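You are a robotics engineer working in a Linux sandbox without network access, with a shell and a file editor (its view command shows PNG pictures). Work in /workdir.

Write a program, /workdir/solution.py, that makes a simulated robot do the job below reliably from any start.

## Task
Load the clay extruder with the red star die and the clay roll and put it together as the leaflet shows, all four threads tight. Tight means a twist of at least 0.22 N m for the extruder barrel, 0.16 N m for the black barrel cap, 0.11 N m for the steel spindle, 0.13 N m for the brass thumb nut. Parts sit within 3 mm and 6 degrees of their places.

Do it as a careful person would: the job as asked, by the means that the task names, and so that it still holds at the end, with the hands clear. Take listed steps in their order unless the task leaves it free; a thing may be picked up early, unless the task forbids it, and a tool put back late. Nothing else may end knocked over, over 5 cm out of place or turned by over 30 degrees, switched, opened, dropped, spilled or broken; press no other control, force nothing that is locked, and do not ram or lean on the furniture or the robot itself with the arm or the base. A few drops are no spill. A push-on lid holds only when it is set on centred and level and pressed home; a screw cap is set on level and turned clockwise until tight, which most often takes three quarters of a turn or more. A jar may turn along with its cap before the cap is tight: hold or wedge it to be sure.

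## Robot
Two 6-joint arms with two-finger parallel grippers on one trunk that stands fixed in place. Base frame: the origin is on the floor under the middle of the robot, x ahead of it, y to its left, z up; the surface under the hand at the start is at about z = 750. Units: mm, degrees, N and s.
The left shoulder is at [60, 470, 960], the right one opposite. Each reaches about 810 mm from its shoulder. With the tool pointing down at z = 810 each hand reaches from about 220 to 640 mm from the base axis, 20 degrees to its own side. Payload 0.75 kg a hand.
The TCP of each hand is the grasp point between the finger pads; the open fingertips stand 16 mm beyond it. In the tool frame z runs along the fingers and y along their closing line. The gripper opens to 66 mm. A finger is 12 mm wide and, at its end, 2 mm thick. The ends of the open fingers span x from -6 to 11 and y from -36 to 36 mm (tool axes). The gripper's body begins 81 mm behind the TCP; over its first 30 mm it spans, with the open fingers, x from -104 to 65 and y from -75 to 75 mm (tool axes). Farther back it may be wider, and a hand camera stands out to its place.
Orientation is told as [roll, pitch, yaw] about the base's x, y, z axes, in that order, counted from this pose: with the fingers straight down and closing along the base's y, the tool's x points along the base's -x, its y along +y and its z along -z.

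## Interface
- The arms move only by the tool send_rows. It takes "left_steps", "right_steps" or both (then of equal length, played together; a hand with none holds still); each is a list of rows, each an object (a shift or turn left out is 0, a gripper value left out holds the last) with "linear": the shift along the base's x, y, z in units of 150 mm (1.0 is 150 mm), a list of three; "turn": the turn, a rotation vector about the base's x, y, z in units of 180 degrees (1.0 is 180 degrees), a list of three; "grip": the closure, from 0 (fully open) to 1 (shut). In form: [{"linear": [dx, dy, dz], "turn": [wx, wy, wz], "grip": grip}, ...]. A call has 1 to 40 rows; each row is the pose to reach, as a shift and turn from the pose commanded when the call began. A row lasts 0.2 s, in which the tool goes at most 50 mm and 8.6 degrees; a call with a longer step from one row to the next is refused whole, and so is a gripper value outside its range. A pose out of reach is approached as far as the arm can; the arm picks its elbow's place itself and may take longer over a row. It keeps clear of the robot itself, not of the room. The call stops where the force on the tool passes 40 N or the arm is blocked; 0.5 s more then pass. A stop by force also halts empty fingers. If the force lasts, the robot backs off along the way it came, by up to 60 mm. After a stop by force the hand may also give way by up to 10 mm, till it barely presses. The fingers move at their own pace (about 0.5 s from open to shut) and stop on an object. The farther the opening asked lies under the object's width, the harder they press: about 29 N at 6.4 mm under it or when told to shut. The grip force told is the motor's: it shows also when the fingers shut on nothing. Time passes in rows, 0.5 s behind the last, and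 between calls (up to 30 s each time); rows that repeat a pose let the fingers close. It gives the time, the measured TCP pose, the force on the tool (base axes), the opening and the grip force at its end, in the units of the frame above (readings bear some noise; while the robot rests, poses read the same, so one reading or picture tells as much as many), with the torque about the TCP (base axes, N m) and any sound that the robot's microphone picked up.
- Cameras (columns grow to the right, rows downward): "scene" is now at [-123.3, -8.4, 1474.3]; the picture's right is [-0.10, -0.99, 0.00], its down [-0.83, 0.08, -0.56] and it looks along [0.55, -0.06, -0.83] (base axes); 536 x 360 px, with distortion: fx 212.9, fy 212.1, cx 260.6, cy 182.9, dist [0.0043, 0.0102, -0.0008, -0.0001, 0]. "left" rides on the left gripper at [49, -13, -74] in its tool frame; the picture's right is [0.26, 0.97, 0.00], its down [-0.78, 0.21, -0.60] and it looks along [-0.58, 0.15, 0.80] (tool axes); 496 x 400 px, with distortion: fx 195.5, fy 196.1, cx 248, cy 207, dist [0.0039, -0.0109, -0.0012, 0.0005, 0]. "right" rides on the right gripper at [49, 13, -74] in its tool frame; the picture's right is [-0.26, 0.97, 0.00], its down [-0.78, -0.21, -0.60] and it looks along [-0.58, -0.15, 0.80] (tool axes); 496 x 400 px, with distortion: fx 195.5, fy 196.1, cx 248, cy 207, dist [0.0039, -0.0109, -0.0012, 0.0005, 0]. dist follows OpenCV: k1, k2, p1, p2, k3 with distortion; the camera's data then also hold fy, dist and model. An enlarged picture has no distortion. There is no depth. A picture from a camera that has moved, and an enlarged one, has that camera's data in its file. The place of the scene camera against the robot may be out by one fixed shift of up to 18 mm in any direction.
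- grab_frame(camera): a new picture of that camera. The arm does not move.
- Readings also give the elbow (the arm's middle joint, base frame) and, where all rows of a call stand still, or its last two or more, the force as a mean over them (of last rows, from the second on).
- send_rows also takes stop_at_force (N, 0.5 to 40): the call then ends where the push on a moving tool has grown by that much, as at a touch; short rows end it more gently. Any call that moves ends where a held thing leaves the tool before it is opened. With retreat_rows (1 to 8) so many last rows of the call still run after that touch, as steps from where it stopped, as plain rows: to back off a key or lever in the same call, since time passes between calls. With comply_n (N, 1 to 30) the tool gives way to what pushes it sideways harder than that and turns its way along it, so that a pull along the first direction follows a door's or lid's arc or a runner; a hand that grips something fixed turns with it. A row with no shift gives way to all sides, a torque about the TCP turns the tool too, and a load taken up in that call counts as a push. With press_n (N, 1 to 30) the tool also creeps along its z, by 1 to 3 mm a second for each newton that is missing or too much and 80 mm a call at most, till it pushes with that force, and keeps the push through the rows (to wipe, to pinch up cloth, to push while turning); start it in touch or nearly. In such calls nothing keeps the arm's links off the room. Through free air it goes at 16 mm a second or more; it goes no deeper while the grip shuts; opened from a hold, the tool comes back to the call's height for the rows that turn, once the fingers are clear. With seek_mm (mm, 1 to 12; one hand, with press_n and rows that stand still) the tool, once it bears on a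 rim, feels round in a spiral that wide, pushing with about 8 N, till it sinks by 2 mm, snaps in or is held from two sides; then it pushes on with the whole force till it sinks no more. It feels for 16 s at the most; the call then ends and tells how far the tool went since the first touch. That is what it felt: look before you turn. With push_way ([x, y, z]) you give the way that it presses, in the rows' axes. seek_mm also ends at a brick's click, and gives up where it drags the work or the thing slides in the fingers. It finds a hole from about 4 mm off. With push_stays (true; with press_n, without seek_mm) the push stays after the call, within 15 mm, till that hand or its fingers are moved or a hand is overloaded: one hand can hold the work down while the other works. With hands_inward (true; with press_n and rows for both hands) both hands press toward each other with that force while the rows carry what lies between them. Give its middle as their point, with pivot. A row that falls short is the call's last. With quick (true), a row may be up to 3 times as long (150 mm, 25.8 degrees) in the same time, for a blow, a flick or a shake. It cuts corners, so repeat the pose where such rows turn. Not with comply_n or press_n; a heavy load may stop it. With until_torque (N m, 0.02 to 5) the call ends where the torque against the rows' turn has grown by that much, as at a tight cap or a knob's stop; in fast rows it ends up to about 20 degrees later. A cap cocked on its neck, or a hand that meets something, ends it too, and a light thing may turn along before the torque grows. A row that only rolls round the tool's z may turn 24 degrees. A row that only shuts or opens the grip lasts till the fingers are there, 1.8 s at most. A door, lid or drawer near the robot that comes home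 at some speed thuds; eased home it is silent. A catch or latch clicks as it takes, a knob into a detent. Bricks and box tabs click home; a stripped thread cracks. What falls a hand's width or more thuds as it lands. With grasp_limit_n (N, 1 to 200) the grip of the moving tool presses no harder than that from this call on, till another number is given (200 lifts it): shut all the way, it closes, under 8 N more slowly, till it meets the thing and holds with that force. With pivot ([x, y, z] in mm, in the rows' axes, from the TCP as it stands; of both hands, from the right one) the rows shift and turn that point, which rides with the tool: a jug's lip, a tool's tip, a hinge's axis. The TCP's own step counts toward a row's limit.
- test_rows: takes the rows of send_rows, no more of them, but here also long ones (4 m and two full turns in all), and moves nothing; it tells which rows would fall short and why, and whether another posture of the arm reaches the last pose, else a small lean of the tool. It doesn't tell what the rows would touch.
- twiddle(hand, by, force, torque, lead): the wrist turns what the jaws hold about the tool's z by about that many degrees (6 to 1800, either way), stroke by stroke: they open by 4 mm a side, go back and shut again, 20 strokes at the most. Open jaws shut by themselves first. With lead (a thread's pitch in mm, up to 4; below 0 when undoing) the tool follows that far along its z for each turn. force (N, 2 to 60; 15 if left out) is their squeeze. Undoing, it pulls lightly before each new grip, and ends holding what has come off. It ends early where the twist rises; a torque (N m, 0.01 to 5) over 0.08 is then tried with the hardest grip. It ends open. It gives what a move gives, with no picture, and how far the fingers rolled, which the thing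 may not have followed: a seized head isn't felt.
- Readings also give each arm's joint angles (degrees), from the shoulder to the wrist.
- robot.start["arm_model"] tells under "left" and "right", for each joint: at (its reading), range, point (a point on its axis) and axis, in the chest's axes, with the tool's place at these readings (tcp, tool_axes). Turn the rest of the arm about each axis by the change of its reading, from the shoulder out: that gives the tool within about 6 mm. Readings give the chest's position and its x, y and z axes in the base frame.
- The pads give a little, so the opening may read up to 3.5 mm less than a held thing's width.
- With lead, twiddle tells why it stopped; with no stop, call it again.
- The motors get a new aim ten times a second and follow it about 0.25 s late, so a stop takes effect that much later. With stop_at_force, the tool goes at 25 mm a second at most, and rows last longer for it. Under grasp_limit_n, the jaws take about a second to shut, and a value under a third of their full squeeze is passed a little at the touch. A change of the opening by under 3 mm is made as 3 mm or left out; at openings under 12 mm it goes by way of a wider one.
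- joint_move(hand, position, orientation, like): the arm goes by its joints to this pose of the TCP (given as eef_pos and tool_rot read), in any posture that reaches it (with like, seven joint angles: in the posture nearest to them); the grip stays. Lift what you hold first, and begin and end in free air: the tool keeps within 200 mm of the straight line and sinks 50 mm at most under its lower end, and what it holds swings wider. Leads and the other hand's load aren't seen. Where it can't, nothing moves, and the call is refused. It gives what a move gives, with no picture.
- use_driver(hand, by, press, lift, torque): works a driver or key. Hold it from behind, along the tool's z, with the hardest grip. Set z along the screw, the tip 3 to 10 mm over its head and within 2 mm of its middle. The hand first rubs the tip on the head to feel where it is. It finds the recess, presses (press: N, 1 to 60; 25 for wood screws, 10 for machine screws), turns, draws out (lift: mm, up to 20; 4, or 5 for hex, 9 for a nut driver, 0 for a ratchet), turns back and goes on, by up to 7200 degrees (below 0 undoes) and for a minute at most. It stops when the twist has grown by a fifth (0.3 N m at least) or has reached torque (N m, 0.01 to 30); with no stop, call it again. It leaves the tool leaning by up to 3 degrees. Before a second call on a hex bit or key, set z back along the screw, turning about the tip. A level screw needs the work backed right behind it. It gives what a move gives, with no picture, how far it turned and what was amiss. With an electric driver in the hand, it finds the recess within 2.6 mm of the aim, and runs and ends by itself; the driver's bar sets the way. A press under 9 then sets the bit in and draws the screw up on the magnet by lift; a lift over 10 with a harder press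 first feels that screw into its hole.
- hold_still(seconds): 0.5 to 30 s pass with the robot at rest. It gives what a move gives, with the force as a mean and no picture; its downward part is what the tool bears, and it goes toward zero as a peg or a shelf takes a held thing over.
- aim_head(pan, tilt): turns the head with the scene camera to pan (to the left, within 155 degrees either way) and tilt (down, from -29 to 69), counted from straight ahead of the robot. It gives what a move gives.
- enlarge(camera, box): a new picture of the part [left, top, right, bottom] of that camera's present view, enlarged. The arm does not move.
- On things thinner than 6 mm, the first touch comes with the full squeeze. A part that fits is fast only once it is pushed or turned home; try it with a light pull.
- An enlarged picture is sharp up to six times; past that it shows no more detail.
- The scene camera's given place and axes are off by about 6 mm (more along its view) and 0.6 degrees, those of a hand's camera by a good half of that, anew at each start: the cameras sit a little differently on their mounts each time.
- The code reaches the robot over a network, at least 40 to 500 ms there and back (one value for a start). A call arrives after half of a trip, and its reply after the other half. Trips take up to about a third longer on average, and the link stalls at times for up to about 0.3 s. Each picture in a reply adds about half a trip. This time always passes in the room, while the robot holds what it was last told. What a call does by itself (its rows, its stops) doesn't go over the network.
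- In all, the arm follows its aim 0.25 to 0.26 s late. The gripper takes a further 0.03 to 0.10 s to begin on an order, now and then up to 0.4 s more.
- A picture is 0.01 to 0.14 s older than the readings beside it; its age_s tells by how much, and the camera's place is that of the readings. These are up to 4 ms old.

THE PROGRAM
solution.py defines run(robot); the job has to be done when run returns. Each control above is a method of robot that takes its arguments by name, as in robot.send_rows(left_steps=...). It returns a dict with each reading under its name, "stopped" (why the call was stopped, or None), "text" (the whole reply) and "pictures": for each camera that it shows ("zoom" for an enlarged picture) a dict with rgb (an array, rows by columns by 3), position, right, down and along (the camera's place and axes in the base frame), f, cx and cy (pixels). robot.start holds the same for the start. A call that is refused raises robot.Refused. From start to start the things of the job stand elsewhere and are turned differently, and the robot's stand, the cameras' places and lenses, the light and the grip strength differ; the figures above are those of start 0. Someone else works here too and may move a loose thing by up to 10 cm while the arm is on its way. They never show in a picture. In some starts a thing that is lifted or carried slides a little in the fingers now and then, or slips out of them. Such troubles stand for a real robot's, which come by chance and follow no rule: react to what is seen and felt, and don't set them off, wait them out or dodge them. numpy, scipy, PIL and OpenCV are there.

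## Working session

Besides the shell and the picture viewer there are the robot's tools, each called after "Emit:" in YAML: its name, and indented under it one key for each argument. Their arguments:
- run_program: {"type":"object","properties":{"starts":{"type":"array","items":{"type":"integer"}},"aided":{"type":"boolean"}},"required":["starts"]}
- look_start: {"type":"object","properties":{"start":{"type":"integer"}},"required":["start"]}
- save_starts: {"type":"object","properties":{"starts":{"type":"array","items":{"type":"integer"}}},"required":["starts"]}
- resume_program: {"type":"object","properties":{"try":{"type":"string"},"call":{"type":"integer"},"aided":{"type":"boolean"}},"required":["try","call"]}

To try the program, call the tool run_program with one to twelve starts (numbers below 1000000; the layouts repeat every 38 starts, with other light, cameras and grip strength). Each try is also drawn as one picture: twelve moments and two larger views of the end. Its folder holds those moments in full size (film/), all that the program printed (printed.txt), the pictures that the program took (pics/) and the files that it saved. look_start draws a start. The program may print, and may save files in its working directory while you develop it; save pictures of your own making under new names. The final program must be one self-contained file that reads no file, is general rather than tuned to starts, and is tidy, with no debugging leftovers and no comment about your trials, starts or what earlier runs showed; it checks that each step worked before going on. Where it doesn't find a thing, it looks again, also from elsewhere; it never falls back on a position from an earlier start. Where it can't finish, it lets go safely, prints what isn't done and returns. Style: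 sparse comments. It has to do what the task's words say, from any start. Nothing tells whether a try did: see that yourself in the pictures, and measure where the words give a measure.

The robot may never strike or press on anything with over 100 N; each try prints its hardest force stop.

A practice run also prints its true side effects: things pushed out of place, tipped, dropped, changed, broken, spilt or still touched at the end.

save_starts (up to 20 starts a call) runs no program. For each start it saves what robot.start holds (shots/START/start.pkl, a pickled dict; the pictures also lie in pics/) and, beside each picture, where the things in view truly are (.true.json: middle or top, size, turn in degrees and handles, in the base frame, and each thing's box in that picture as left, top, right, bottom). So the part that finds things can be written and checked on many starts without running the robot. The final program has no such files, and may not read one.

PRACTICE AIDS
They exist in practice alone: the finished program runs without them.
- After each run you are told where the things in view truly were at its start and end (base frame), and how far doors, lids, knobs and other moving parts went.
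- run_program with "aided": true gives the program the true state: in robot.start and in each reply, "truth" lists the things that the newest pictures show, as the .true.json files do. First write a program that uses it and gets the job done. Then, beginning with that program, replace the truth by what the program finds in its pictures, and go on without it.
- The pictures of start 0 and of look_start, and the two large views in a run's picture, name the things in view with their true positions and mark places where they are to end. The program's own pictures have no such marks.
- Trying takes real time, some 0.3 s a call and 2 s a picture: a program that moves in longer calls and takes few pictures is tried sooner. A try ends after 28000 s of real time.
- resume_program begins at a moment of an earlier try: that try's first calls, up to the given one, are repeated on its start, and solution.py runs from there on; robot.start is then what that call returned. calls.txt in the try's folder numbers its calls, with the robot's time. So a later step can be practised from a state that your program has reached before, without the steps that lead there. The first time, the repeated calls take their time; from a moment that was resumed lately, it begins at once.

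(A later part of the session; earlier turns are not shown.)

```bash
cd /workdir/dev; cat src/50_room.py src/60_survey.py
```

```text
# ---------------------------------------------------------------- what is in the way

def loft(near, far):
    """Corners between two rectangles, each (x0, x1, y0, y1, z)."""
    return np.array([[(x, y, r[4]) for x in r[:2] for y in r[2:4]] for r in (near, far)], float).reshape(8, 3)


def lattice(corners, step):
    """Points over the faces of a loft."""
    box = corners.reshape(2, 2, 2, 3)
    counts = [int(norm(np.diff(box, axis=k)).max() / step) + 2 for k in range(3)]
    t = np.stack(np.meshgrid(*(np.linspace(0, 1, n) for n in counts)), -1).reshape(-1, 3)
    t = t[((t == 0) | (t == 1)).any(1)]
    a, b, c = (np.c_[1 - t[:, k], t[:, k]] for k in range(3))
    return np.einsum("ni,nj,nk,ijkd->nd", a, b, c, box)


FINGER_CUTS = (-3.5, 8.5, 0, 2, 16), (-11, 19, 0, 13, -30), (-13, 27, 0, 24, -42), (-19, 40, 0, 25, -81)
FINGER_LOFTS = [loft(near, far) for near, far in zip(FINGER_CUTS, FINGER_CUTS[1:])]
BODY_LOFTS = [loft((-30, 35, -75, 75, -81), (-30, 35, -75, 75, -125)), loft((-104, -30, -30, 30, -81), (-104, -30, -30, 30, -145)),
              loft((35, 66, -35, 35, -66), (35, 70, -35, 35, -115)), loft((-40, 40, -42, 42, -125), (-35, 35, -35, 35, -235))]
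FINGERS = [Solid([corners * [1, side, 1] for corners in FINGER_LOFTS]) for side in (1, -1)]
BODY = Solid(BODY_LOFTS)
FINGER_POINTS = np.concatenate([lattice(corners, step) for corners, step in zip(FINGER_LOFTS, (9, 20, 22))])
BODY_POINTS = np.concatenate([lattice(corners, 30) for corners in BODY_LOFTS])
FOREARM_SOLID = Solid([block_corners(-32, 32, -32, 32, -30, FOREARM)])
PLATFORM = Solid([block_corners(-360, 126, -700, 700, -360, -123)])
LEAFLET_FOOT = Shape(blocks=[(0, 2, -210, 210, 0, 45)])
LEAFLET = Solid([loft((-6, 200, -218, 218, 0), (122, 200, -218, 218, 272))])


def finger_screens(tool, width):
    return [(finger, tool @ shift(y=side * width / 2)) for finger, side in zip(FINGERS, (1, -1))]


def hand_points(width):
    """Points over the gripper in the tool frame, and the room that each needs."""
    finger = FINGER_POINTS + [0, width / 2, 0]
    points = np.r_[finger, finger * [1, -1, 1], BODY_POINTS]
    return points, np.minimum(0.08 * (FINGER_TIP - points[:, 2]), 10)


class Room:
    """The furniture and the places of the things."""

    def __init__(self, frame, arms):
        self.frame, self.arms = frame, arms
        self.ground = [(Solid([block_corners(-200, 900, -900, 900, -90, TABLE_Z - BOARD_Z)]), frame),
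                       (Solid([block_corners(-160, 160, -400, 400, -20, 0)]), frame)]
        self.fixed = [(Solid([drum_corners(13, 0, 16)]), frame @ shift(100, -260))]
        self.places = {}

    def floor(self, points):
        on_board = (np.abs(carry(inv(self.frame), points)[..., :2]) < BOARD_HALF).all(-1)
        return np.where(on_board, BOARD_Z, TABLE_Z)

    def over_edge(self, point, within):
        """The way off the board, if its edge is that near."""
        local = carry(inv(self.frame), point)[:2]
        beyond = np.abs(local) - BOARD_HALF
        axis = beyond.argmax()
        return np.sign(local[axis]) * self.frame[:3, axis] if abs(beyond[axis]) < within else None

    def things(self, but=()):
        return [(kind.shape, T) for kind, T in self.places.items() if kind not in but]

    def obstacles(self, arm, but=(), parked=False):
        left, right = (carry(each.base(), shoulder(each.side)) for each in self.arms)
        platform = pose((left + right) / 2, (0, 0, heading(left - right) - 90))
        solids = self.ground + self.fixed + self.things(but) + [(PLATFORM, platform)]
        for other in self.arms:
            if other is not arm and not parked:
                solids += finger_screens(other.tool, other.width) + [(BODY, other.tool)]
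                solids.append((FOREARM_SOLID, other.base() @ links(other.side, other.joints)[1]))
        return solids

    @staticmethod
    def gaps(points, needs, solids, most=30.0):
        """The least room to spare for each set of points."""
        spare = np.full(points.shape[:-1], most)
        for solid, T in solids:
            local = carry(inv(T), points)
            near = ((local > solid.corners.min(0) - most) & (local < solid.corners.max(0) + most)).all(-1)
            if near.any():
                spare[near] = np.minimum(spare[near], solid.gap(local[near]))
        return (spare - needs).min(-1)

    def arm_gaps(self, arm, q, width, solids, load=None):
        _, elbow, wrist, tool = (arm.base() @ T for T in links(arm.side, np.atleast_2d(q)))
        points, needs = hand_points(width)
        if load is not None:
            points, needs = np.r_[points, load], np.r_[needs, np.zeros(len(load))]
        points = np.einsum("nij,pj->npi", tool[:, :3, :3], points) + tool[:, None, :3, 3]
        forearm = np.stack([wrist[:, :3, 3] * (1 - t) + elbow[:, :3, 3] * t for t in (0.2, 0.4, 0.6)], 1)
        return np.minimum(self.gaps(points, needs, solids), self.gaps(forearm, 30.0, solids, 60.0))

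    def passable(self, arm, a, b, ends, margin):
        """Whether the arm can swing from a to b; it may pass closer to things near the ends of its whole way."""
        q = np.r_[ends, np.linspace(a, b, int(np.max(np.abs(b - a) / [1.5, 1.5, 1.5, 4, 4, 7])) + 2)]
        gaps, where = self.arm_gaps(arm, q, arm.width, self.obstacles(arm), arm.load()), forward(arm.side, q)[:, :3, 3]
        wanted = np.minimum(*(gaps[k] - 1.5 + margin / 140 * norm(where - where[k]) for k in (0, 1)))
        return (gaps >= np.minimum(wanted, margin)).all()

    def route(self, arm, goal):
        """Postures by which the arm gets there without touching anything."""
        ends = np.array([arm.joints, goal])
        if self.passable(arm, *ends, ends, 14):
            return [goal]
        stops = np.array([q for end in (*ends, ends.mean(0)) for q in self.postures_above(arm, end)])
        stops = np.concatenate([stops, arm.trail[-6:]] + [np.c_[stops[:, :3], np.tile(end[3:], (len(stops), 1))] for end in ends])
        stops = np.r_[ends, np.unique(stops[within_limits(stops) & (np.abs(stops[:, 4]) > 5)], axis=0)]
        gaps = self.arm_gaps(arm, stops, arm.width, self.obstacles(arm), arm.load())
        for margin in (14, 6):
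            free = stops[gaps >= min(gaps[:2].min(), margin)]
            way = shortest_way(np.abs(free[:, None] - free) @ [3, 3, 3, 1, 1, 0.5] + 40,
                               lambda a, b: self.passable(arm, free[a], free[b], ends, margin))
            if way:
                return free[way]
        raise Trouble(f"no free way for the {arm.name} arm")

    @staticmethod
    def postures_above(arm, q):
        tool = arm.tool_at(q)
        back = unit((shoulder(arm.side) - tool[:3, 3]) * [1, 1, 0])
        for lift in (8, 18, 32):
            yield q - [0, lift, 0, 0, 0, 0]
        for up, away, aside in ((50, 0, 0), (50, 60, 0), (120, 30, 0), (130, 130, 0), (230, 80, 0), (40, 40, 80), (40, 40, -80)):
            yield arm.posture_near(nudged(tool, up * UP + away * back + aside * np.cross(UP, back)), q)
        yield np.r_[q[0], arm.home[1:]]


def shortest_way(lengths, passable):
    """The nodes that lead from node 0 to node 1; an edge is tested only when it is needed."""
    checked = set()
    for _ in range(500):
        distances, nexts = dijkstra(lengths, indices=1, return_predecessors=True)
        if np.isinf(distances[0]):
            break
        way = [0]
        while way[-1] != 1:
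            way.append(nexts[way[-1]])
        for a, b in zip(way, way[1:]):
            if (a, b) not in checked and not passable(a, b):
                lengths[a, b] = lengths[b, a] = np.inf
                break
            checked.add((a, b))
        else:
            return way[1:]
    return None


def within_limits(q, margin=3.0):
    with np.errstate(invalid="ignore"):
        return ((q > JOINT_LOW + margin) & (q < JOINT_HIGH - margin)).all(-1)


# ---------------------------------------------------------------- finding the things with the scene camera

def paints(rgb, wood):
    light, red, yellow = (a - b for a, b in zip(tones(cv2.GaussianBlur(rgb, (0, 0), 0.7)), tones(wood)))
    neutral = (yellow < -0.12) & (red > -0.26) & (red < 0.05)
    brass = (yellow > 0.18) & (red < 0.6 * yellow) | (red < -0.1) & (red > -0.33) & (yellow > 0) & (light > 0.1)
    masks = {"green": (red < -0.4) & (yellow > -0.25),
             "red": (red > 0.1) & (yellow < -0.2),
             "clay": (red > 0.13) & (yellow > -0.22) & (yellow < 0.1),
             "orange": (red > 0.12) & (yellow > 0.06) & (red > 0.6 * yellow),
             "brass": brass,
             "yellow": brass | (red < -0.09) & (red > -0.36) & (yellow > -0.14) & (light > -0.5),
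             "black": (light < -0.45) & (yellow < -0.05) & (red > -0.27) & (red < 0.05) & (rgb.max(2) > 0),
             "white": neutral & (light > -0.05) | (rgb.min(2) > 225),
             "paper": (yellow < -0.08) & (red > -0.24) & (light > -0.4),
             "grey": neutral & (light > -1.1),
             "blue": yellow < -0.6}
    return {name: mask.astype(np.float32) for name, mask in masks.items()}


def footprint(view, solid, T, grow=0):
    mask = np.zeros(view.size[::-1], np.uint8)
    for piece in solid.pieces:
        uv = np.clip(view.project(carry(T, piece)), -9999, 9999)
        cv2.fillConvexPoly(mask, cv2.convexHull(uv.round().astype(np.int32)), 1)
    return cv2.dilate(mask, np.ones((2 * grow + 1,) * 2, np.uint8)) > 0


def top_view(tiles, frame, low=(-260, -680), high=(400, 680)):
    """The tiles joined into one view straight down, at a pixel a millimetre on the board."""
    eye, axes = carry(inv(frame), tiles[0].eye), frame[:3, :3].T
    view = View({"rgb": np.zeros((high[0] - low[0], high[1] - low[1], 3), np.uint8), "f": eye[2],
                 "cx": high[1] - eye[1], "cy": high[0] - eye[0], "position": tiles[0].eye,
                 "right": -axes[1], "down": -axes[0], "along": -axes[2]})
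    y, x = np.meshgrid(high[1] - np.arange(view.size[0]), high[0] - np.arange(view.size[1]))
    grid, best = carry(frame, np.stack([x, y, 0 * x], -1)), np.zeros(x.shape)
    for tile in tiles:
        uv = tile.project(grid)
        better = tile.margin(uv) > best
        view.rgb[better], best[better] = tile.sample(uv)[better], tile.margin(uv)[better]
    return view


class Survey:
    """Finds things by colour and outline in one view."""

    def __init__(self, room, view, wood):
        self.room, self.view = room, view
        self.paints = paints(view.rgb, wood)
        self.screens = []
        v, u = np.indices(view.size[::-1])
        rays = np.dstack([(np.dstack([u, v]) - view.centre) / view.focal, np.ones(u.shape)]) @ view.pose[:3, :3].T
        ground = carry(inv(room.frame), view.eye + rays * (TABLE_Z - view.eye[2]) / np.minimum(rays[..., 2:], -0.01))
        self.open = (erode(view.rgb.max(2) > 0, 9) & (ground[..., 0] > -200) & (ground[..., 0] < 390)
                     & (np.abs(ground[..., 1]) < np.minimum(650, 630 + ground[..., 0])))
        for solid, T in room.fixed:
            self.explain(solid, T)

    def explain(self, solid, T):
        self.screens.append((solid, T))
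        self.open &= ~footprint(self.view, solid, T, 3)
        covered = footprint(self.view, solid, T, 1)
        for paint in self.paints.values():
            paint[covered] = 0

    def find_leaflet(self):
        lean = spin(1, 26)
        poses = [self.room.frame @ pose((225, 0, TABLE_Z - BOARD_Z), (0, 0, yaw)) @ lean for yaw in np.arange(-14, 14.1, 1)]
        found = search(LEAFLET_FOOT, poses, self.view, (), 90, 2, self.paints["paper"])
        place = found[0][1] @ inv(lean)
        self.room.fixed.append((LEAFLET, place))
        self.explain(LEAFLET, place)

    def grounded(self, shape, T):
        """Slides the pose along the line of sight till it rests."""
        ray = carry(T, shape.middle) - self.view.eye
        moves = np.outer(np.arange(-40, 80, 0.5), ray / ray[2])
        points = carry(T, np.r_[shape.edges[::2, :3], shape.corners]) + moves[:, None]
        return pose(moves[(points[..., 2] > self.room.floor(points) - 0.3).all(1).argmax()]) @ T

    def guesses(self, kind, spot, rests):
        upright = [abs(rest[2, 2]) > 0.99 and not kind.period for rest in rests]
        turns = [spin(2, yaw) @ rest for rest, plain in zip(rests, upright)
                 for yaw in ([0] if plain else np.arange(0, 360 if kind is STAND else kind.period or 360, 6))]
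        poses = [pose(spot - carry(T, kind.shape.middle)) @ T for T in turns]
        outward = self.room.over_edge(spot, min(kind.shape.radius, 30))
        if outward is not None and kind is not STAND:
            tipped = [T for T in poses if abs(T[2, 2]) > 0.99 and not kind.period]
            poses += [nudged(T, turn=np.cross(UP, outward) * tilt, about=spot) for T in tipped for tilt in (-10, 15, 30, 45)]
        return poses

    def judge(self, kind, T):
        """Refines a guess; gives how well the picture bears it out, and the pose."""
        shape = kind.shape
        tilt = 0.2 if self.room.over_edge(carry(T, shape.middle), shape.radius / 1.5) is None else 8
        T = self.grounded(shape, T)
        support, T = fit_shape(shape, T, self.view, self.screens, (tilt, tilt, 6, 5, 5, 0.3), (4, 2.5, 1.6))
        T = self.grounded(shape, T) if kind is not STAND else T
        skin = carry(T, shape.skin)
        free = in_sight(self.view, skin, self.screens)
        if free.mean() < 0.25:
            return 0.0, T
        colour = self.view.sample(self.view.project(skin[free])[None], self.paints[kind.colour]).mean()
        body, halo = footprint(self.view, shape, T, 2), footprint(self.view, shape, T, 6)
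        spill = self.paints[kind.colour][halo & ~body].mean()
        return support * (0.3 + 0.7 * min(1.3 * colour, 1)) * (1 - spill) * min(free.mean() + 0.4, 1), T

    def spots(self, kind, count):
        """Middles of clusters of edges, those of the right colour first."""
        size = int(1.4 * kind.shape.radius * pixels_per_mm(self.view, self.room.frame[:3, 3])) | 1
        ways = [cv2.blur(field * (field > 0.3) * self.open, (size, size)) for field in edge_fields(self.view)]
        rounded = sum(ways) - np.abs(sum(way * np.exp(0.25j * np.pi * k) for k, way in enumerate(ways))) / 0.8
        paint = self.paints[kind.colour]
        paint = np.maximum(cv2.blur(paint * self.open, (size, size)) - cv2.blur(paint, (3 * size, size)), 0)
        density = cv2.GaussianBlur(np.sqrt(np.maximum(rounded + 0.2 * sum(ways), 0)) * (paint + 0.06), (0, 0), size / 6)
        for _ in range(count):
            _, peak, _, uv = cv2.minMaxLoc(density)
            if peak < 0.003:
                break
            cv2.circle(density, uv, size, 0, -1)
            ray = self.view.ray(np.array(uv))
            yield self.view.eye + ray * (BOARD_Z + kind.rests[0][2, 3] + (kind.rests[0] @ np.r_[kind.shape.middle, 0])[2]
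                                         - self.view.eye[2]) / ray[2]

    def find(self, kind, last=None):
        """(score, pose); the place where the thing was last seen has the benefit of the doubt."""
        best = (0.0, None) if last is None else self.judge(kind, last)
        if best[0] > 0.55:
            return best[0] + 0.25, best[1]
        for rests in (kind.rests[:1], kind.rests[1:]):
            for spot in self.spots(kind, 6) if rests and best[0] < 0.7 else ():
                found = search(kind.shape, self.guesses(kind, spot, rests), self.view, (), 10 + kind.shape.radius / 3, 2,
                               self.paints[kind.colour])
                best = max([best] + [self.judge(kind, T) for _, T in found[:6 if kind is STAND else 3]], key=first)
                if best[0] > 0.85:
                    break
        return best

    def find_all(self, kinds, least):
        """Places of these things; the clearest are settled first, so that no spot is taken twice."""
        places = {}
        for wanted in (0.65, least):
            found = {kind: self.find(kind, self.room.places.get(kind)) for kind in kinds if kind not in places}
            while found and max(map(first, found.values())) > wanted:
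                kind = max(found, key=lambda kind: found[kind][0])
                note("survey", kind, *found[kind])
                places[kind] = found.pop(kind)[1]
                self.explain(kind.shape, places[kind])
                covered = footprint(self.view, kind.shape, places[kind])
                for other, (_, T) in list(found.items()):
                    if T is not None and (covered & footprint(self.view, other.shape, T)).any():
                        found[other] = self.find(other, T)
        return places
```

```bash
cd /workdir/dev; cat src/70_hands.py
```

```text
# ---------------------------------------------------------------- looking, reaching and gripping

RETREATS = ((20, 45, 0), (35, 30, 0), (45, 0, 0), (5, 50, 0), (25, 15, 0), (0, 30, 0), (15, 0, 0))
LIFTS = ((50, 0, 0), (45, 20, 0), (30, 0, 0), (25, 35, 0), (12, 0, 100))


def awkwardness(q):
    """What a posture costs; infinite where the arm cannot hold it."""
    with np.errstate(invalid="ignore", divide="ignore"):
        cost = (np.abs(q[..., 3]) / 120 + np.abs(q[..., 5]) / 240 + 25 / np.abs(q[..., 4]) + 20 / (q[..., 2] - 12)
                + 0.12 * np.maximum(38 - q[..., 2], 0) + 2 * ~within_limits(q, 9))
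        return np.where(within_limits(q) & (np.abs(q[..., 4]) > 7) & (q[..., 2] > 17), cost, np.inf)


def nearest_turn(tools, T):
    return tools[np.einsum("nij,ij->n", tools[:, :3, :3], T[:3, :3]).argmax()]


def raised_by(tools, height, back=0.0):
    """Tool poses drawn back along the fingers and lifted within the plane between them."""
    closing = tools[..., :3, 1]
    moved = tools.copy()
    moved[..., :3, 3] += height * unit(UP - closing * closing[..., 2:]) - back * tools[..., :3, 2]
    return moved


class Stance:
    """Tool poses that an arm can take one after the other, with the postures for them."""

    def __init__(self, arm, grip, cost, tools, joints):
        self.arm, self.grip, self.cost, self.tools, self.joints = arm, grip, cost, tools, joints


class Hands:
    """What both arms do with the things in the room."""

    def __init__(self, robot):
        self.link = Link(robot)
        self.head = Head(self.link)
        self.arms = Arm(self.link, "left"), Arm(self.link, "right")
        self.board = self.room = self.taken = self.perched = None
        self.built = []

    # ------------------------------------------------------------ getting ready

    def get_ready(self):
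        retrying(self.start, (50, 56, 44, 50))

    def start(self, tilt):
        for arm in self.arms:
            if self.room is None:
                arm.swing(arm.home)
            else:
                self.park(arm)
        self.link.call("aim_head", pan=0, tilt=tilt)
        self.head.correction = np.eye(4)
        self.board = Board(self.head)
        self.room, self.built = Room(self.board.frame, self.arms), []
        self.survey(self.board.tiles)
        for arm in self.arms:
            self.calibrate(arm)
            self.park(arm)

    def over_board(self, arm, reach, swing, z, tilt=0, lean=0, roll=0):
        """Takes the hand over the board if it can get there."""
        swing += (arm.side * -self.board.frame[1, 3]) / 12
        out = pose(shoulder(arm.side) * [1, 1, 0], (0, 0, -arm.side * swing))
        tool = out @ shift(reach, 0, z) @ spin(1, tilt) @ spin(0, arm.side * lean) @ TOOL_DOWN @ spin(2, arm.side * roll)
        q = np.clip(arm.postures(tool)[0], JOINT_LOW + 8, JOINT_HIGH - 8)
        free = np.isfinite(q).all() and self.room.arm_gaps(arm, q, arm.width, self.room.obstacles(arm))[0] > 14
        if free:
            self.go(arm, q)
            arm.rest()
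        return free

    def calibrate(self, arm):
        """The hand's camera finds itself over the board from many postures."""
        arm.sightings = []
        for lookout in ((400, 35, 950, 0, 0, 0), (480, 50, 940, -25, 0, 70), (430, 25, 930, 10, 15, -80),
                        (500, 45, 960, 0, -15, 150), (620, 55, 940, -40, 0, -150), (520, 30, 920, -15, 25, 30),
                        (450, 55, 930, -10, -25, -40), (500, 45, 915, 0, 0, -130), (600, 50, 930, -40, -10, 110),
                        (560, 45, 950, -55, 0, 175), (540, 35, 940, -35, 0, 0), (470, 45, 950, -20, 10, -10)):
            if self.over_board(arm, *lookout):
                found = self.board.locate(arm.wide(), len(arm.sightings) < 3)
                note("cal", arm.name, None if found is None else np.r_[turn_between(arm.camera_now(), found[0]), found[0][:3, 3] - arm.camera_now()[:3, 3]])
                if found is not None:
                    arm.learn(*found)
        if len(arm.sightings) < 5:
            raise Trouble(f"the {arm.name} camera cannot find itself over the board")

    # ------------------------------------------------------------ finding things

    def surveyor(self, tiles):
        view = top_view(tiles, self.board.frame)
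        return Survey(self.room, view, self.board.colour(view))

    def move_assembly(self, change):
        for kind in self.built:
            self.room.places[kind] = change @ self.room.places[kind]

    def survey(self, tiles=None):
        """Finds the stand and the loose things with the scene camera."""
        if tiles is None:
            for arm in self.arms:
                self.park(arm)
            tiles = self.board.tiles_of(self.head)
        survey, places = self.surveyor(tiles), self.room.places
        if not self.built:
            survey.find_leaflet()
            score, stand = survey.find(STAND)
            note("survey", STAND, score, stand)
            if score < 0.4:
                raise Trouble("the stand is not to be seen")
            places[STAND], self.built = stand, [STAND]
        else:
            survey.screens += [(kind.shape, places[kind]) for kind in self.built[1:]]
            score, stand = survey.judge(STAND, places[STAND])
            del survey.screens[len(self.room.fixed):]
            if score < 0.45:
                score, stand = survey.find(STAND)
            note("survey", STAND, score, stand)
            if score > 0.4:
                moved = inv(places[STAND]) @ stand
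                self.move_assembly(places[STAND] @ shift(*moved[:2, 3]) @ spin(2, heading(moved[:, 0])) @ inv(places[STAND]))
        kept = {kind: T for kind, T in places.items() if kind in self.built or kind is self.perched}
        for kind, T in kept.items():
            survey.explain(kind.shape, T)
        self.room.places = {**kept, **survey.find_all([kind for kind in LOOSE if kind not in kept], 0.3)}
        return survey

    def seek(self, kind):
        """Looks for a thing all over the table, at last through the hands' cameras."""
        for camera, swing in [(self.head, None)] + list(itertools.product(self.arms, (25, 55))):
            if swing is not None:
                self.make_way(camera)
                if not self.over_board(camera, 350, swing, 1010):
                    continue
            survey = self.surveyor(self.board.tiles_of(camera, wide=True))
            for shape, T in self.room.things([kind]):
                survey.explain(shape, T)
            self.room.places.update(survey.find_all([kind], 0.4))
            if kind in self.room.places:
                return
        raise Trouble(f"the {kind.name} is nowhere to be seen")

    def screens(self, arm, but=(), tool=None):
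        tool = arm.tool if tool is None else tool
        solids = finger_screens(tool, arm.width) + self.room.things(but)
        if arm.held is not None and arm.held.kind not in but:
            solids.append((arm.held.kind.shape, tool @ inv(arm.held.tool)))
        return solids

    def look(self, arm, kind, guesses, span, spread, focus=None, in_hand=False):
        """Fits a thing in an enlarged picture of the hand's camera: (support, pose). The first guess is favoured."""
        shape = kind.shape
        points = np.concatenate([carry(T, shape.corners if focus is None else focus) for T in guesses])
        arm.rest()
        view = arm.close_up(np.concatenate([points + span * d for d in np.r_[np.eye(3)[:2], -np.eye(3)[:2]]]))
        if view is None:
            return 0.0, guesses[0]
        screens = self.screens(arm, [kind])
        across, axes = (view.pose[:3, 2], arm.tool[:3, :3]) if in_hand else (UP, np.eye(3))
        found = [T for _, T in search(shape, guesses, view, screens, span, 0.6, across=across)[:4]]

        def merit(fit):
            moved = norm(carry(fit[1], shape.middle) - carry(guesses[0], shape.middle))
            return fit[0] - min(0.008 * (moved + norm(turn_between(guesses[0], fit[1]))), 0.1)

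        return max([fit_shape(shape, T, view, screens, spread, (2.5, 1.5, 0.8, 0.4), axes) for T in found + guesses[:1]], key=merit)

    def viewpoint(self, arm, kind, focus, near):
        """Goes to a posture close to the given one from which the hand's camera sees that part of the thing."""
        T = self.room.places[kind]
        middle = carry(T, focus.mean(0))
        edges = kind.shape.edges[:, :3]
        edges = carry(T, edges[((edges >= focus.min(0)) & (edges <= focus.max(0))).all(1)][::3])
        facing = heading(arm.tool_at(near)[:3, 2] + 0.1 * unit(middle - shoulder(arm.side)))
        tools = []
        for turn, down, aside, low, distance in itertools.product(
                (0, -25, 25), (25, 40, 55), (0, -30, 30), (0, 15, 28), (105, 140, 190)):
            sight = spin(2, facing + turn)[:3, :3] @ spin(1, down)[:3, 0]
            level = spin(2, facing + turn + aside) @ spin(1, down - low - 53) @ TOOL_DOWN
            tools.append(pose(middle - sight * distance - level[:3, :3] @ arm.mount[:3, 3]) @ level)
        tools = np.array(tools)
        q = arm.postures(tools)
        cost = awkwardness(q) + np.nan_to_num(np.abs(q - near) @ [2, 2, 2, 1, 1, 1]) / 100
        cost += norm(tools[:, :3, 3] - middle)[:, None] / 60
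        solids, lens, best = self.room.obstacles(arm), copy.copy(arm.lens), (np.inf, None)
        for index in zip(*np.unravel_index(np.argsort(cost, axis=None), cost.shape)):
            if cost[index] >= best[0]:
                break
            tool = tools[index[0]]
            lens.pose = tool @ arm.mount
            if lens.margin(lens.project(middle)) < 45:
                continue
            total = cost[index] + 8 * (1 - in_sight(lens, edges, self.screens(arm, [kind], tool)).mean())
            if total < best[0] and self.room.arm_gaps(arm, q[index], arm.width, solids, arm.load())[0] > 8:
                total += 0 if self.room.passable(arm, near, q[index], [near, q[index]], 10) else 4
                best = min(best, (total, q[index]), key=first)
        if best[1] is None:
            raise Trouble(f"no place from which to look at the {kind.name}")
        arm.trail.append(near)
        self.go(arm, best[1])

    def sight(self, arm, kind):
        """Finds a loose thing anew with the hand's camera; tells whether it is where it was thought to be."""
        place = self.room.places[kind]
        middle = carry(place, kind.shape.middle)
        upright = abs(place[2, 2]) > 0.7
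        outward = self.room.over_edge(middle, kind.shape.radius + 5)
        guesses = [nudged(place, turn=(0, 0, yaw), about=middle)
                   for yaw in ((0,) if upright and not kind.period else (0, -3, 3, -6, 6, -10, 10))]
        if outward is not None and upright and not kind.period:
            level = nudged(place, turn=turn_onto(place[:3, 2] * np.sign(place[2, 2]), UP), about=middle)
            guesses += [nudged(level, turn=np.cross(UP, outward) * tilt, about=middle) for tilt in range(-8, 50, 6)]
        flat = outward is None and kind is not self.perched
        tilt = 0.3 if flat and abs(place[2, 2]) > 0.99 else 5
        spread = (tilt, tilt, 4, 5, 5, 0.8 if flat else 3)
        support, seen = self.look(arm, kind, guesses, 12, spread)
        rival = LOOKALIKES.get(kind)
        if rival is not None and rival not in self.built:
            del self.room.places[kind]
            rival_support, rival_seen = self.look(arm, rival, guesses, 12, spread)
            if rival_support > max(support + 0.04, 0.6):
                if rival in self.room.places:
                    self.room.places[kind] = self.room.places[rival]
                self.room.places[rival] = rival_seen
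                raise Trouble(f"that is the {rival.name}, not the {kind.name}")
        if support < 0.45:
            self.room.places.pop(kind, None)
            self.perched = None
            raise Trouble(f"the {kind.name} is not where it was")
        self.room.places[kind] = seen
        return norm(carry(seen, kind.shape.middle) - middle) < 8 and angle_between(seen[:3, 2], place[:3, 2]) < 5

    # ------------------------------------------------------------ moving

    def stance(self, arm, grip, paths, solids, extra=0.0):
        """The best of these paths of tool poses, or None."""
        q = np.moveaxis(arm.postures(paths), 2, 1)
        cost = awkwardness(q).max(-1) + np.reshape(extra, (-1, 1))
        with np.errstate(invalid="ignore"):
            cost[~(np.abs(np.diff(q, axis=2)).max((2, 3)) < 55)] = np.inf
        best = None
        for index in zip(*np.unravel_index(np.argsort(cost, axis=None), cost.shape)):
            if cost[index] >= (np.inf if best is None else best.cost):
                break
            gap = self.room.arm_gaps(arm, q[index], grip.opening, solids).min()
            total = cost[index] + 0.5 * max(3 - gap, 0) + 3 * max(-gap, 0)
            if gap > (-6 if grip is arm.held else -3) and (best is None or total < best.cost):
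                best = Stance(arm, grip, total, paths[index[0]], q[index])
        return best

    def go(self, arm, q):
        for stop in self.room.route(arm, q):
            arm.trail.append(arm.joints)
            arm.swing(stop)

    def park(self, arm):
        if not arm.parked:
            self.go(arm, arm.home)

    def make_way(self, arm):
        for other in self.arms:
            if other is not arm:
                self.park(other)

    def back_off(self, arm, moves):
        """Draws the hand away by the freest of a few straight moves, each (up, back, level back)."""
        solids, tool, ways = self.room.obstacles(arm), arm.tool, []
        for rank, (height, back, level) in enumerate(moves):
            goal = nudged(raised_by(tool, height, back), -level * unit(tool[:3, 2] * [1, 1, 0]))
            try:
                path = np.array(arm.line_path(goal, arm.joints, 8))
            except Trouble:
                continue
            gaps = self.room.arm_gaps(arm, path, arm.width, solids, arm.load())
            ways.append((rank / 2 - 2 * min(gaps.min(), 0) - min(gaps[-1], 6) + min(awkwardness(path).max(), 20) / 2, path))
        if ways:
            arm.follow(min(ways, key=first)[1])

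    # ------------------------------------------------------------ taking and leaving

    def pickings(self, arm, grip, place):
        """How the arm can come to this grip on a thing at that place, or None."""
        kind = grip.kind
        tools = place @ kind.turns @ grip.tool
        paths = np.stack([raised_by(tools, 20, 40), raised_by(tools, 12), tools], 1)
        solids = self.room.obstacles(arm, [kind], parked=True) + [(kind.shape, place)]
        return self.stance(arm, grip, paths, solids, angle_between(tools[:, :3, 2], -UP) / 60)

    def pick(self, stance):
        arm, grip, kind = stance.arm, stance.grip, stance.grip.kind
        self.make_way(arm)
        arm.grip(grip.opening)
        self.go(arm, stance.joints[0])
        if not self.sight(arm, kind):
            stance = self.pickings(arm, grip, self.room.places[kind])
            if stance is None:
                raise Trouble(f"the {kind.name} needs another grip")
            self.go(arm, stance.joints[0])
            self.sight(arm, kind)
        turns = spin(2, np.arange(0, 360, kind.period or 1))
        tool = nearest_turn(self.room.places[kind] @ turns @ grip.tool, stance.tools[-1])
        arm.line(raised_by(tool, 18))
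        arm.settle(raised_by(tool, 12), 1.5)
        arm.line(raised_by(tool, 2), 5)
        arm.settle(tool, 1.2, upright=0.6)
        arm.grip(0, grasp_limit_n=kind.squeeze)
        note("shut", arm.width, arm.reading("gripper_force"))
        if not -6 < arm.width - grip.width < 2.5:
            raise Trouble(f"the fingers missed the {kind.name}")
        arm.held, self.taken, self.perched = grip.measured(arm.tool, tool @ inv(grip.tool)), stance, None
        del self.room.places[kind]
        self.lift(arm)
        self.check_hold(arm)

    def lift(self, arm):
        self.back_off(arm, LIFTS)
        note("lift", arm.strain())
        if np.abs(arm.strain()[:3]).max() > 2.8:
            self.let_go(arm, arm.held.opening)
            raise Trouble("what the hand took does not come free")

    def measure_hold(self, arm, angles=(0, -4, 4, -9, 9), span=5):
        """Sees how the thing sits in the fingers; tells whether it could."""
        tool = arm.tool
        guesses = [nudged(arm.carried, turn=tool[:3, 1] * angle, about=tool[:3, 3]) for angle in angles]
        support, place = self.look(arm, arm.held.kind, guesses, span, (2.5, 5, 2.5, 2.5, 1.2, 2.5), in_hand=True)
        if support > 0.5:
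            arm.held = arm.held.measured(arm.tool, place)
        return support > 0.5

    def check_hold(self, arm):
        arm.rest()
        if not (arm.held.fits(arm.width) and (self.measure_hold(arm) or self.measure_hold(arm, range(-60, 61, 5), 14))):
            raise Trouble(f"the {arm.held.kind.name} is not in the fingers as it should be")

    def let_go(self, arm, width):
        arm.relax()
        if arm.held is not None:
            self.room.places[arm.held.kind] = arm.carried
        arm.grip(width, grasp_limit_n=200)
        arm.held = None
        self.back_off(arm, RETREATS)

    def restings(self, kind):
        """(cost, pose) for the ways in which a thing can rest at free spots that are handy for both arms."""
        spots = carry(self.board.frame, plane_grid(BOARD_HALF - 35, 25.0, 12.0).reshape(-1, 3))
        room = self.room.gaps(spots[:, None], 0.0, self.room.fixed + self.room.things([kind]), 120.0) - kind.shape.radius
        reach = np.maximum(*(norm((spots - shoulder(arm.side))[:, :2]) for arm in self.arms))
        cost = np.where(room > 5, reach - 3 * np.minimum(room, 45), np.inf)
        for _ in range(7):
            if np.isfinite(cost).any():
                spot = spots[cost.argmin()]
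                cost[norm(spots - spot) < 60] = np.inf
                for rank, rest in enumerate(kind.rests):
                    for yaw in range(0, kind.period or 360, 30) if kind.period or abs(rest[2, 2]) < 0.99 else [0]:
                        yield 2.0 * rank, pose(spot - [0, 0, 12], (0, 0, yaw)) @ rest

    def put_down(self, stance):
        arm = stance.arm
        self.go(arm, arm.posture_near(nudged(stance.tools[-1], (0, 0, 35)), stance.joints[-1]))
        self.measure_hold(arm)
        turns = spin(2, np.arange(0, 360, arm.held.kind.period or 1))
        tool = nearest_turn(stance.tools[-1] @ inv(stance.grip.tool) @ turns @ arm.held.tool, stance.tools[-1])
        arm.line(nudged(tool, (0, 0, 12)), 8)
        arm.settle(nudged(tool, (0, 0, 8)), 2.0)
        for depth in (1.5, 2.5, 4):
            arm.line(nudged(tool, (0, 0, -depth)), 3)
            if arm.tool[2, 3] < tool[2, 3] + 1:
                break
        self.let_go(arm, stance.grip.opening)

    def lay_aside(self, arm):
        self.lift(arm)
        ways = [(cost, self.pickings(arm, arm.held, place)) for cost, place in self.restings(arm.held.kind)]
        self.put_down(min([(cost + s.cost, s) for cost, s in ways if s], key=first, default=(0, self.taken))[1])

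    def free_hands(self):
        """Puts down what is still held, unless it is stuck, and draws the hands back."""
        for arm in self.arms:
            for _ in range(2):
                if arm.held is not None:
                    arm.rest()
                    if arm.width < 4:
                        arm.held = None
                    else:
                        with contextlib.suppress(Trouble):
                            self.lay_aside(arm)
            if arm.held is not None or not arm.parked:
                self.let_go(arm, min(arm.width + 16, Arm.OPEN))
                self.park(arm)
```

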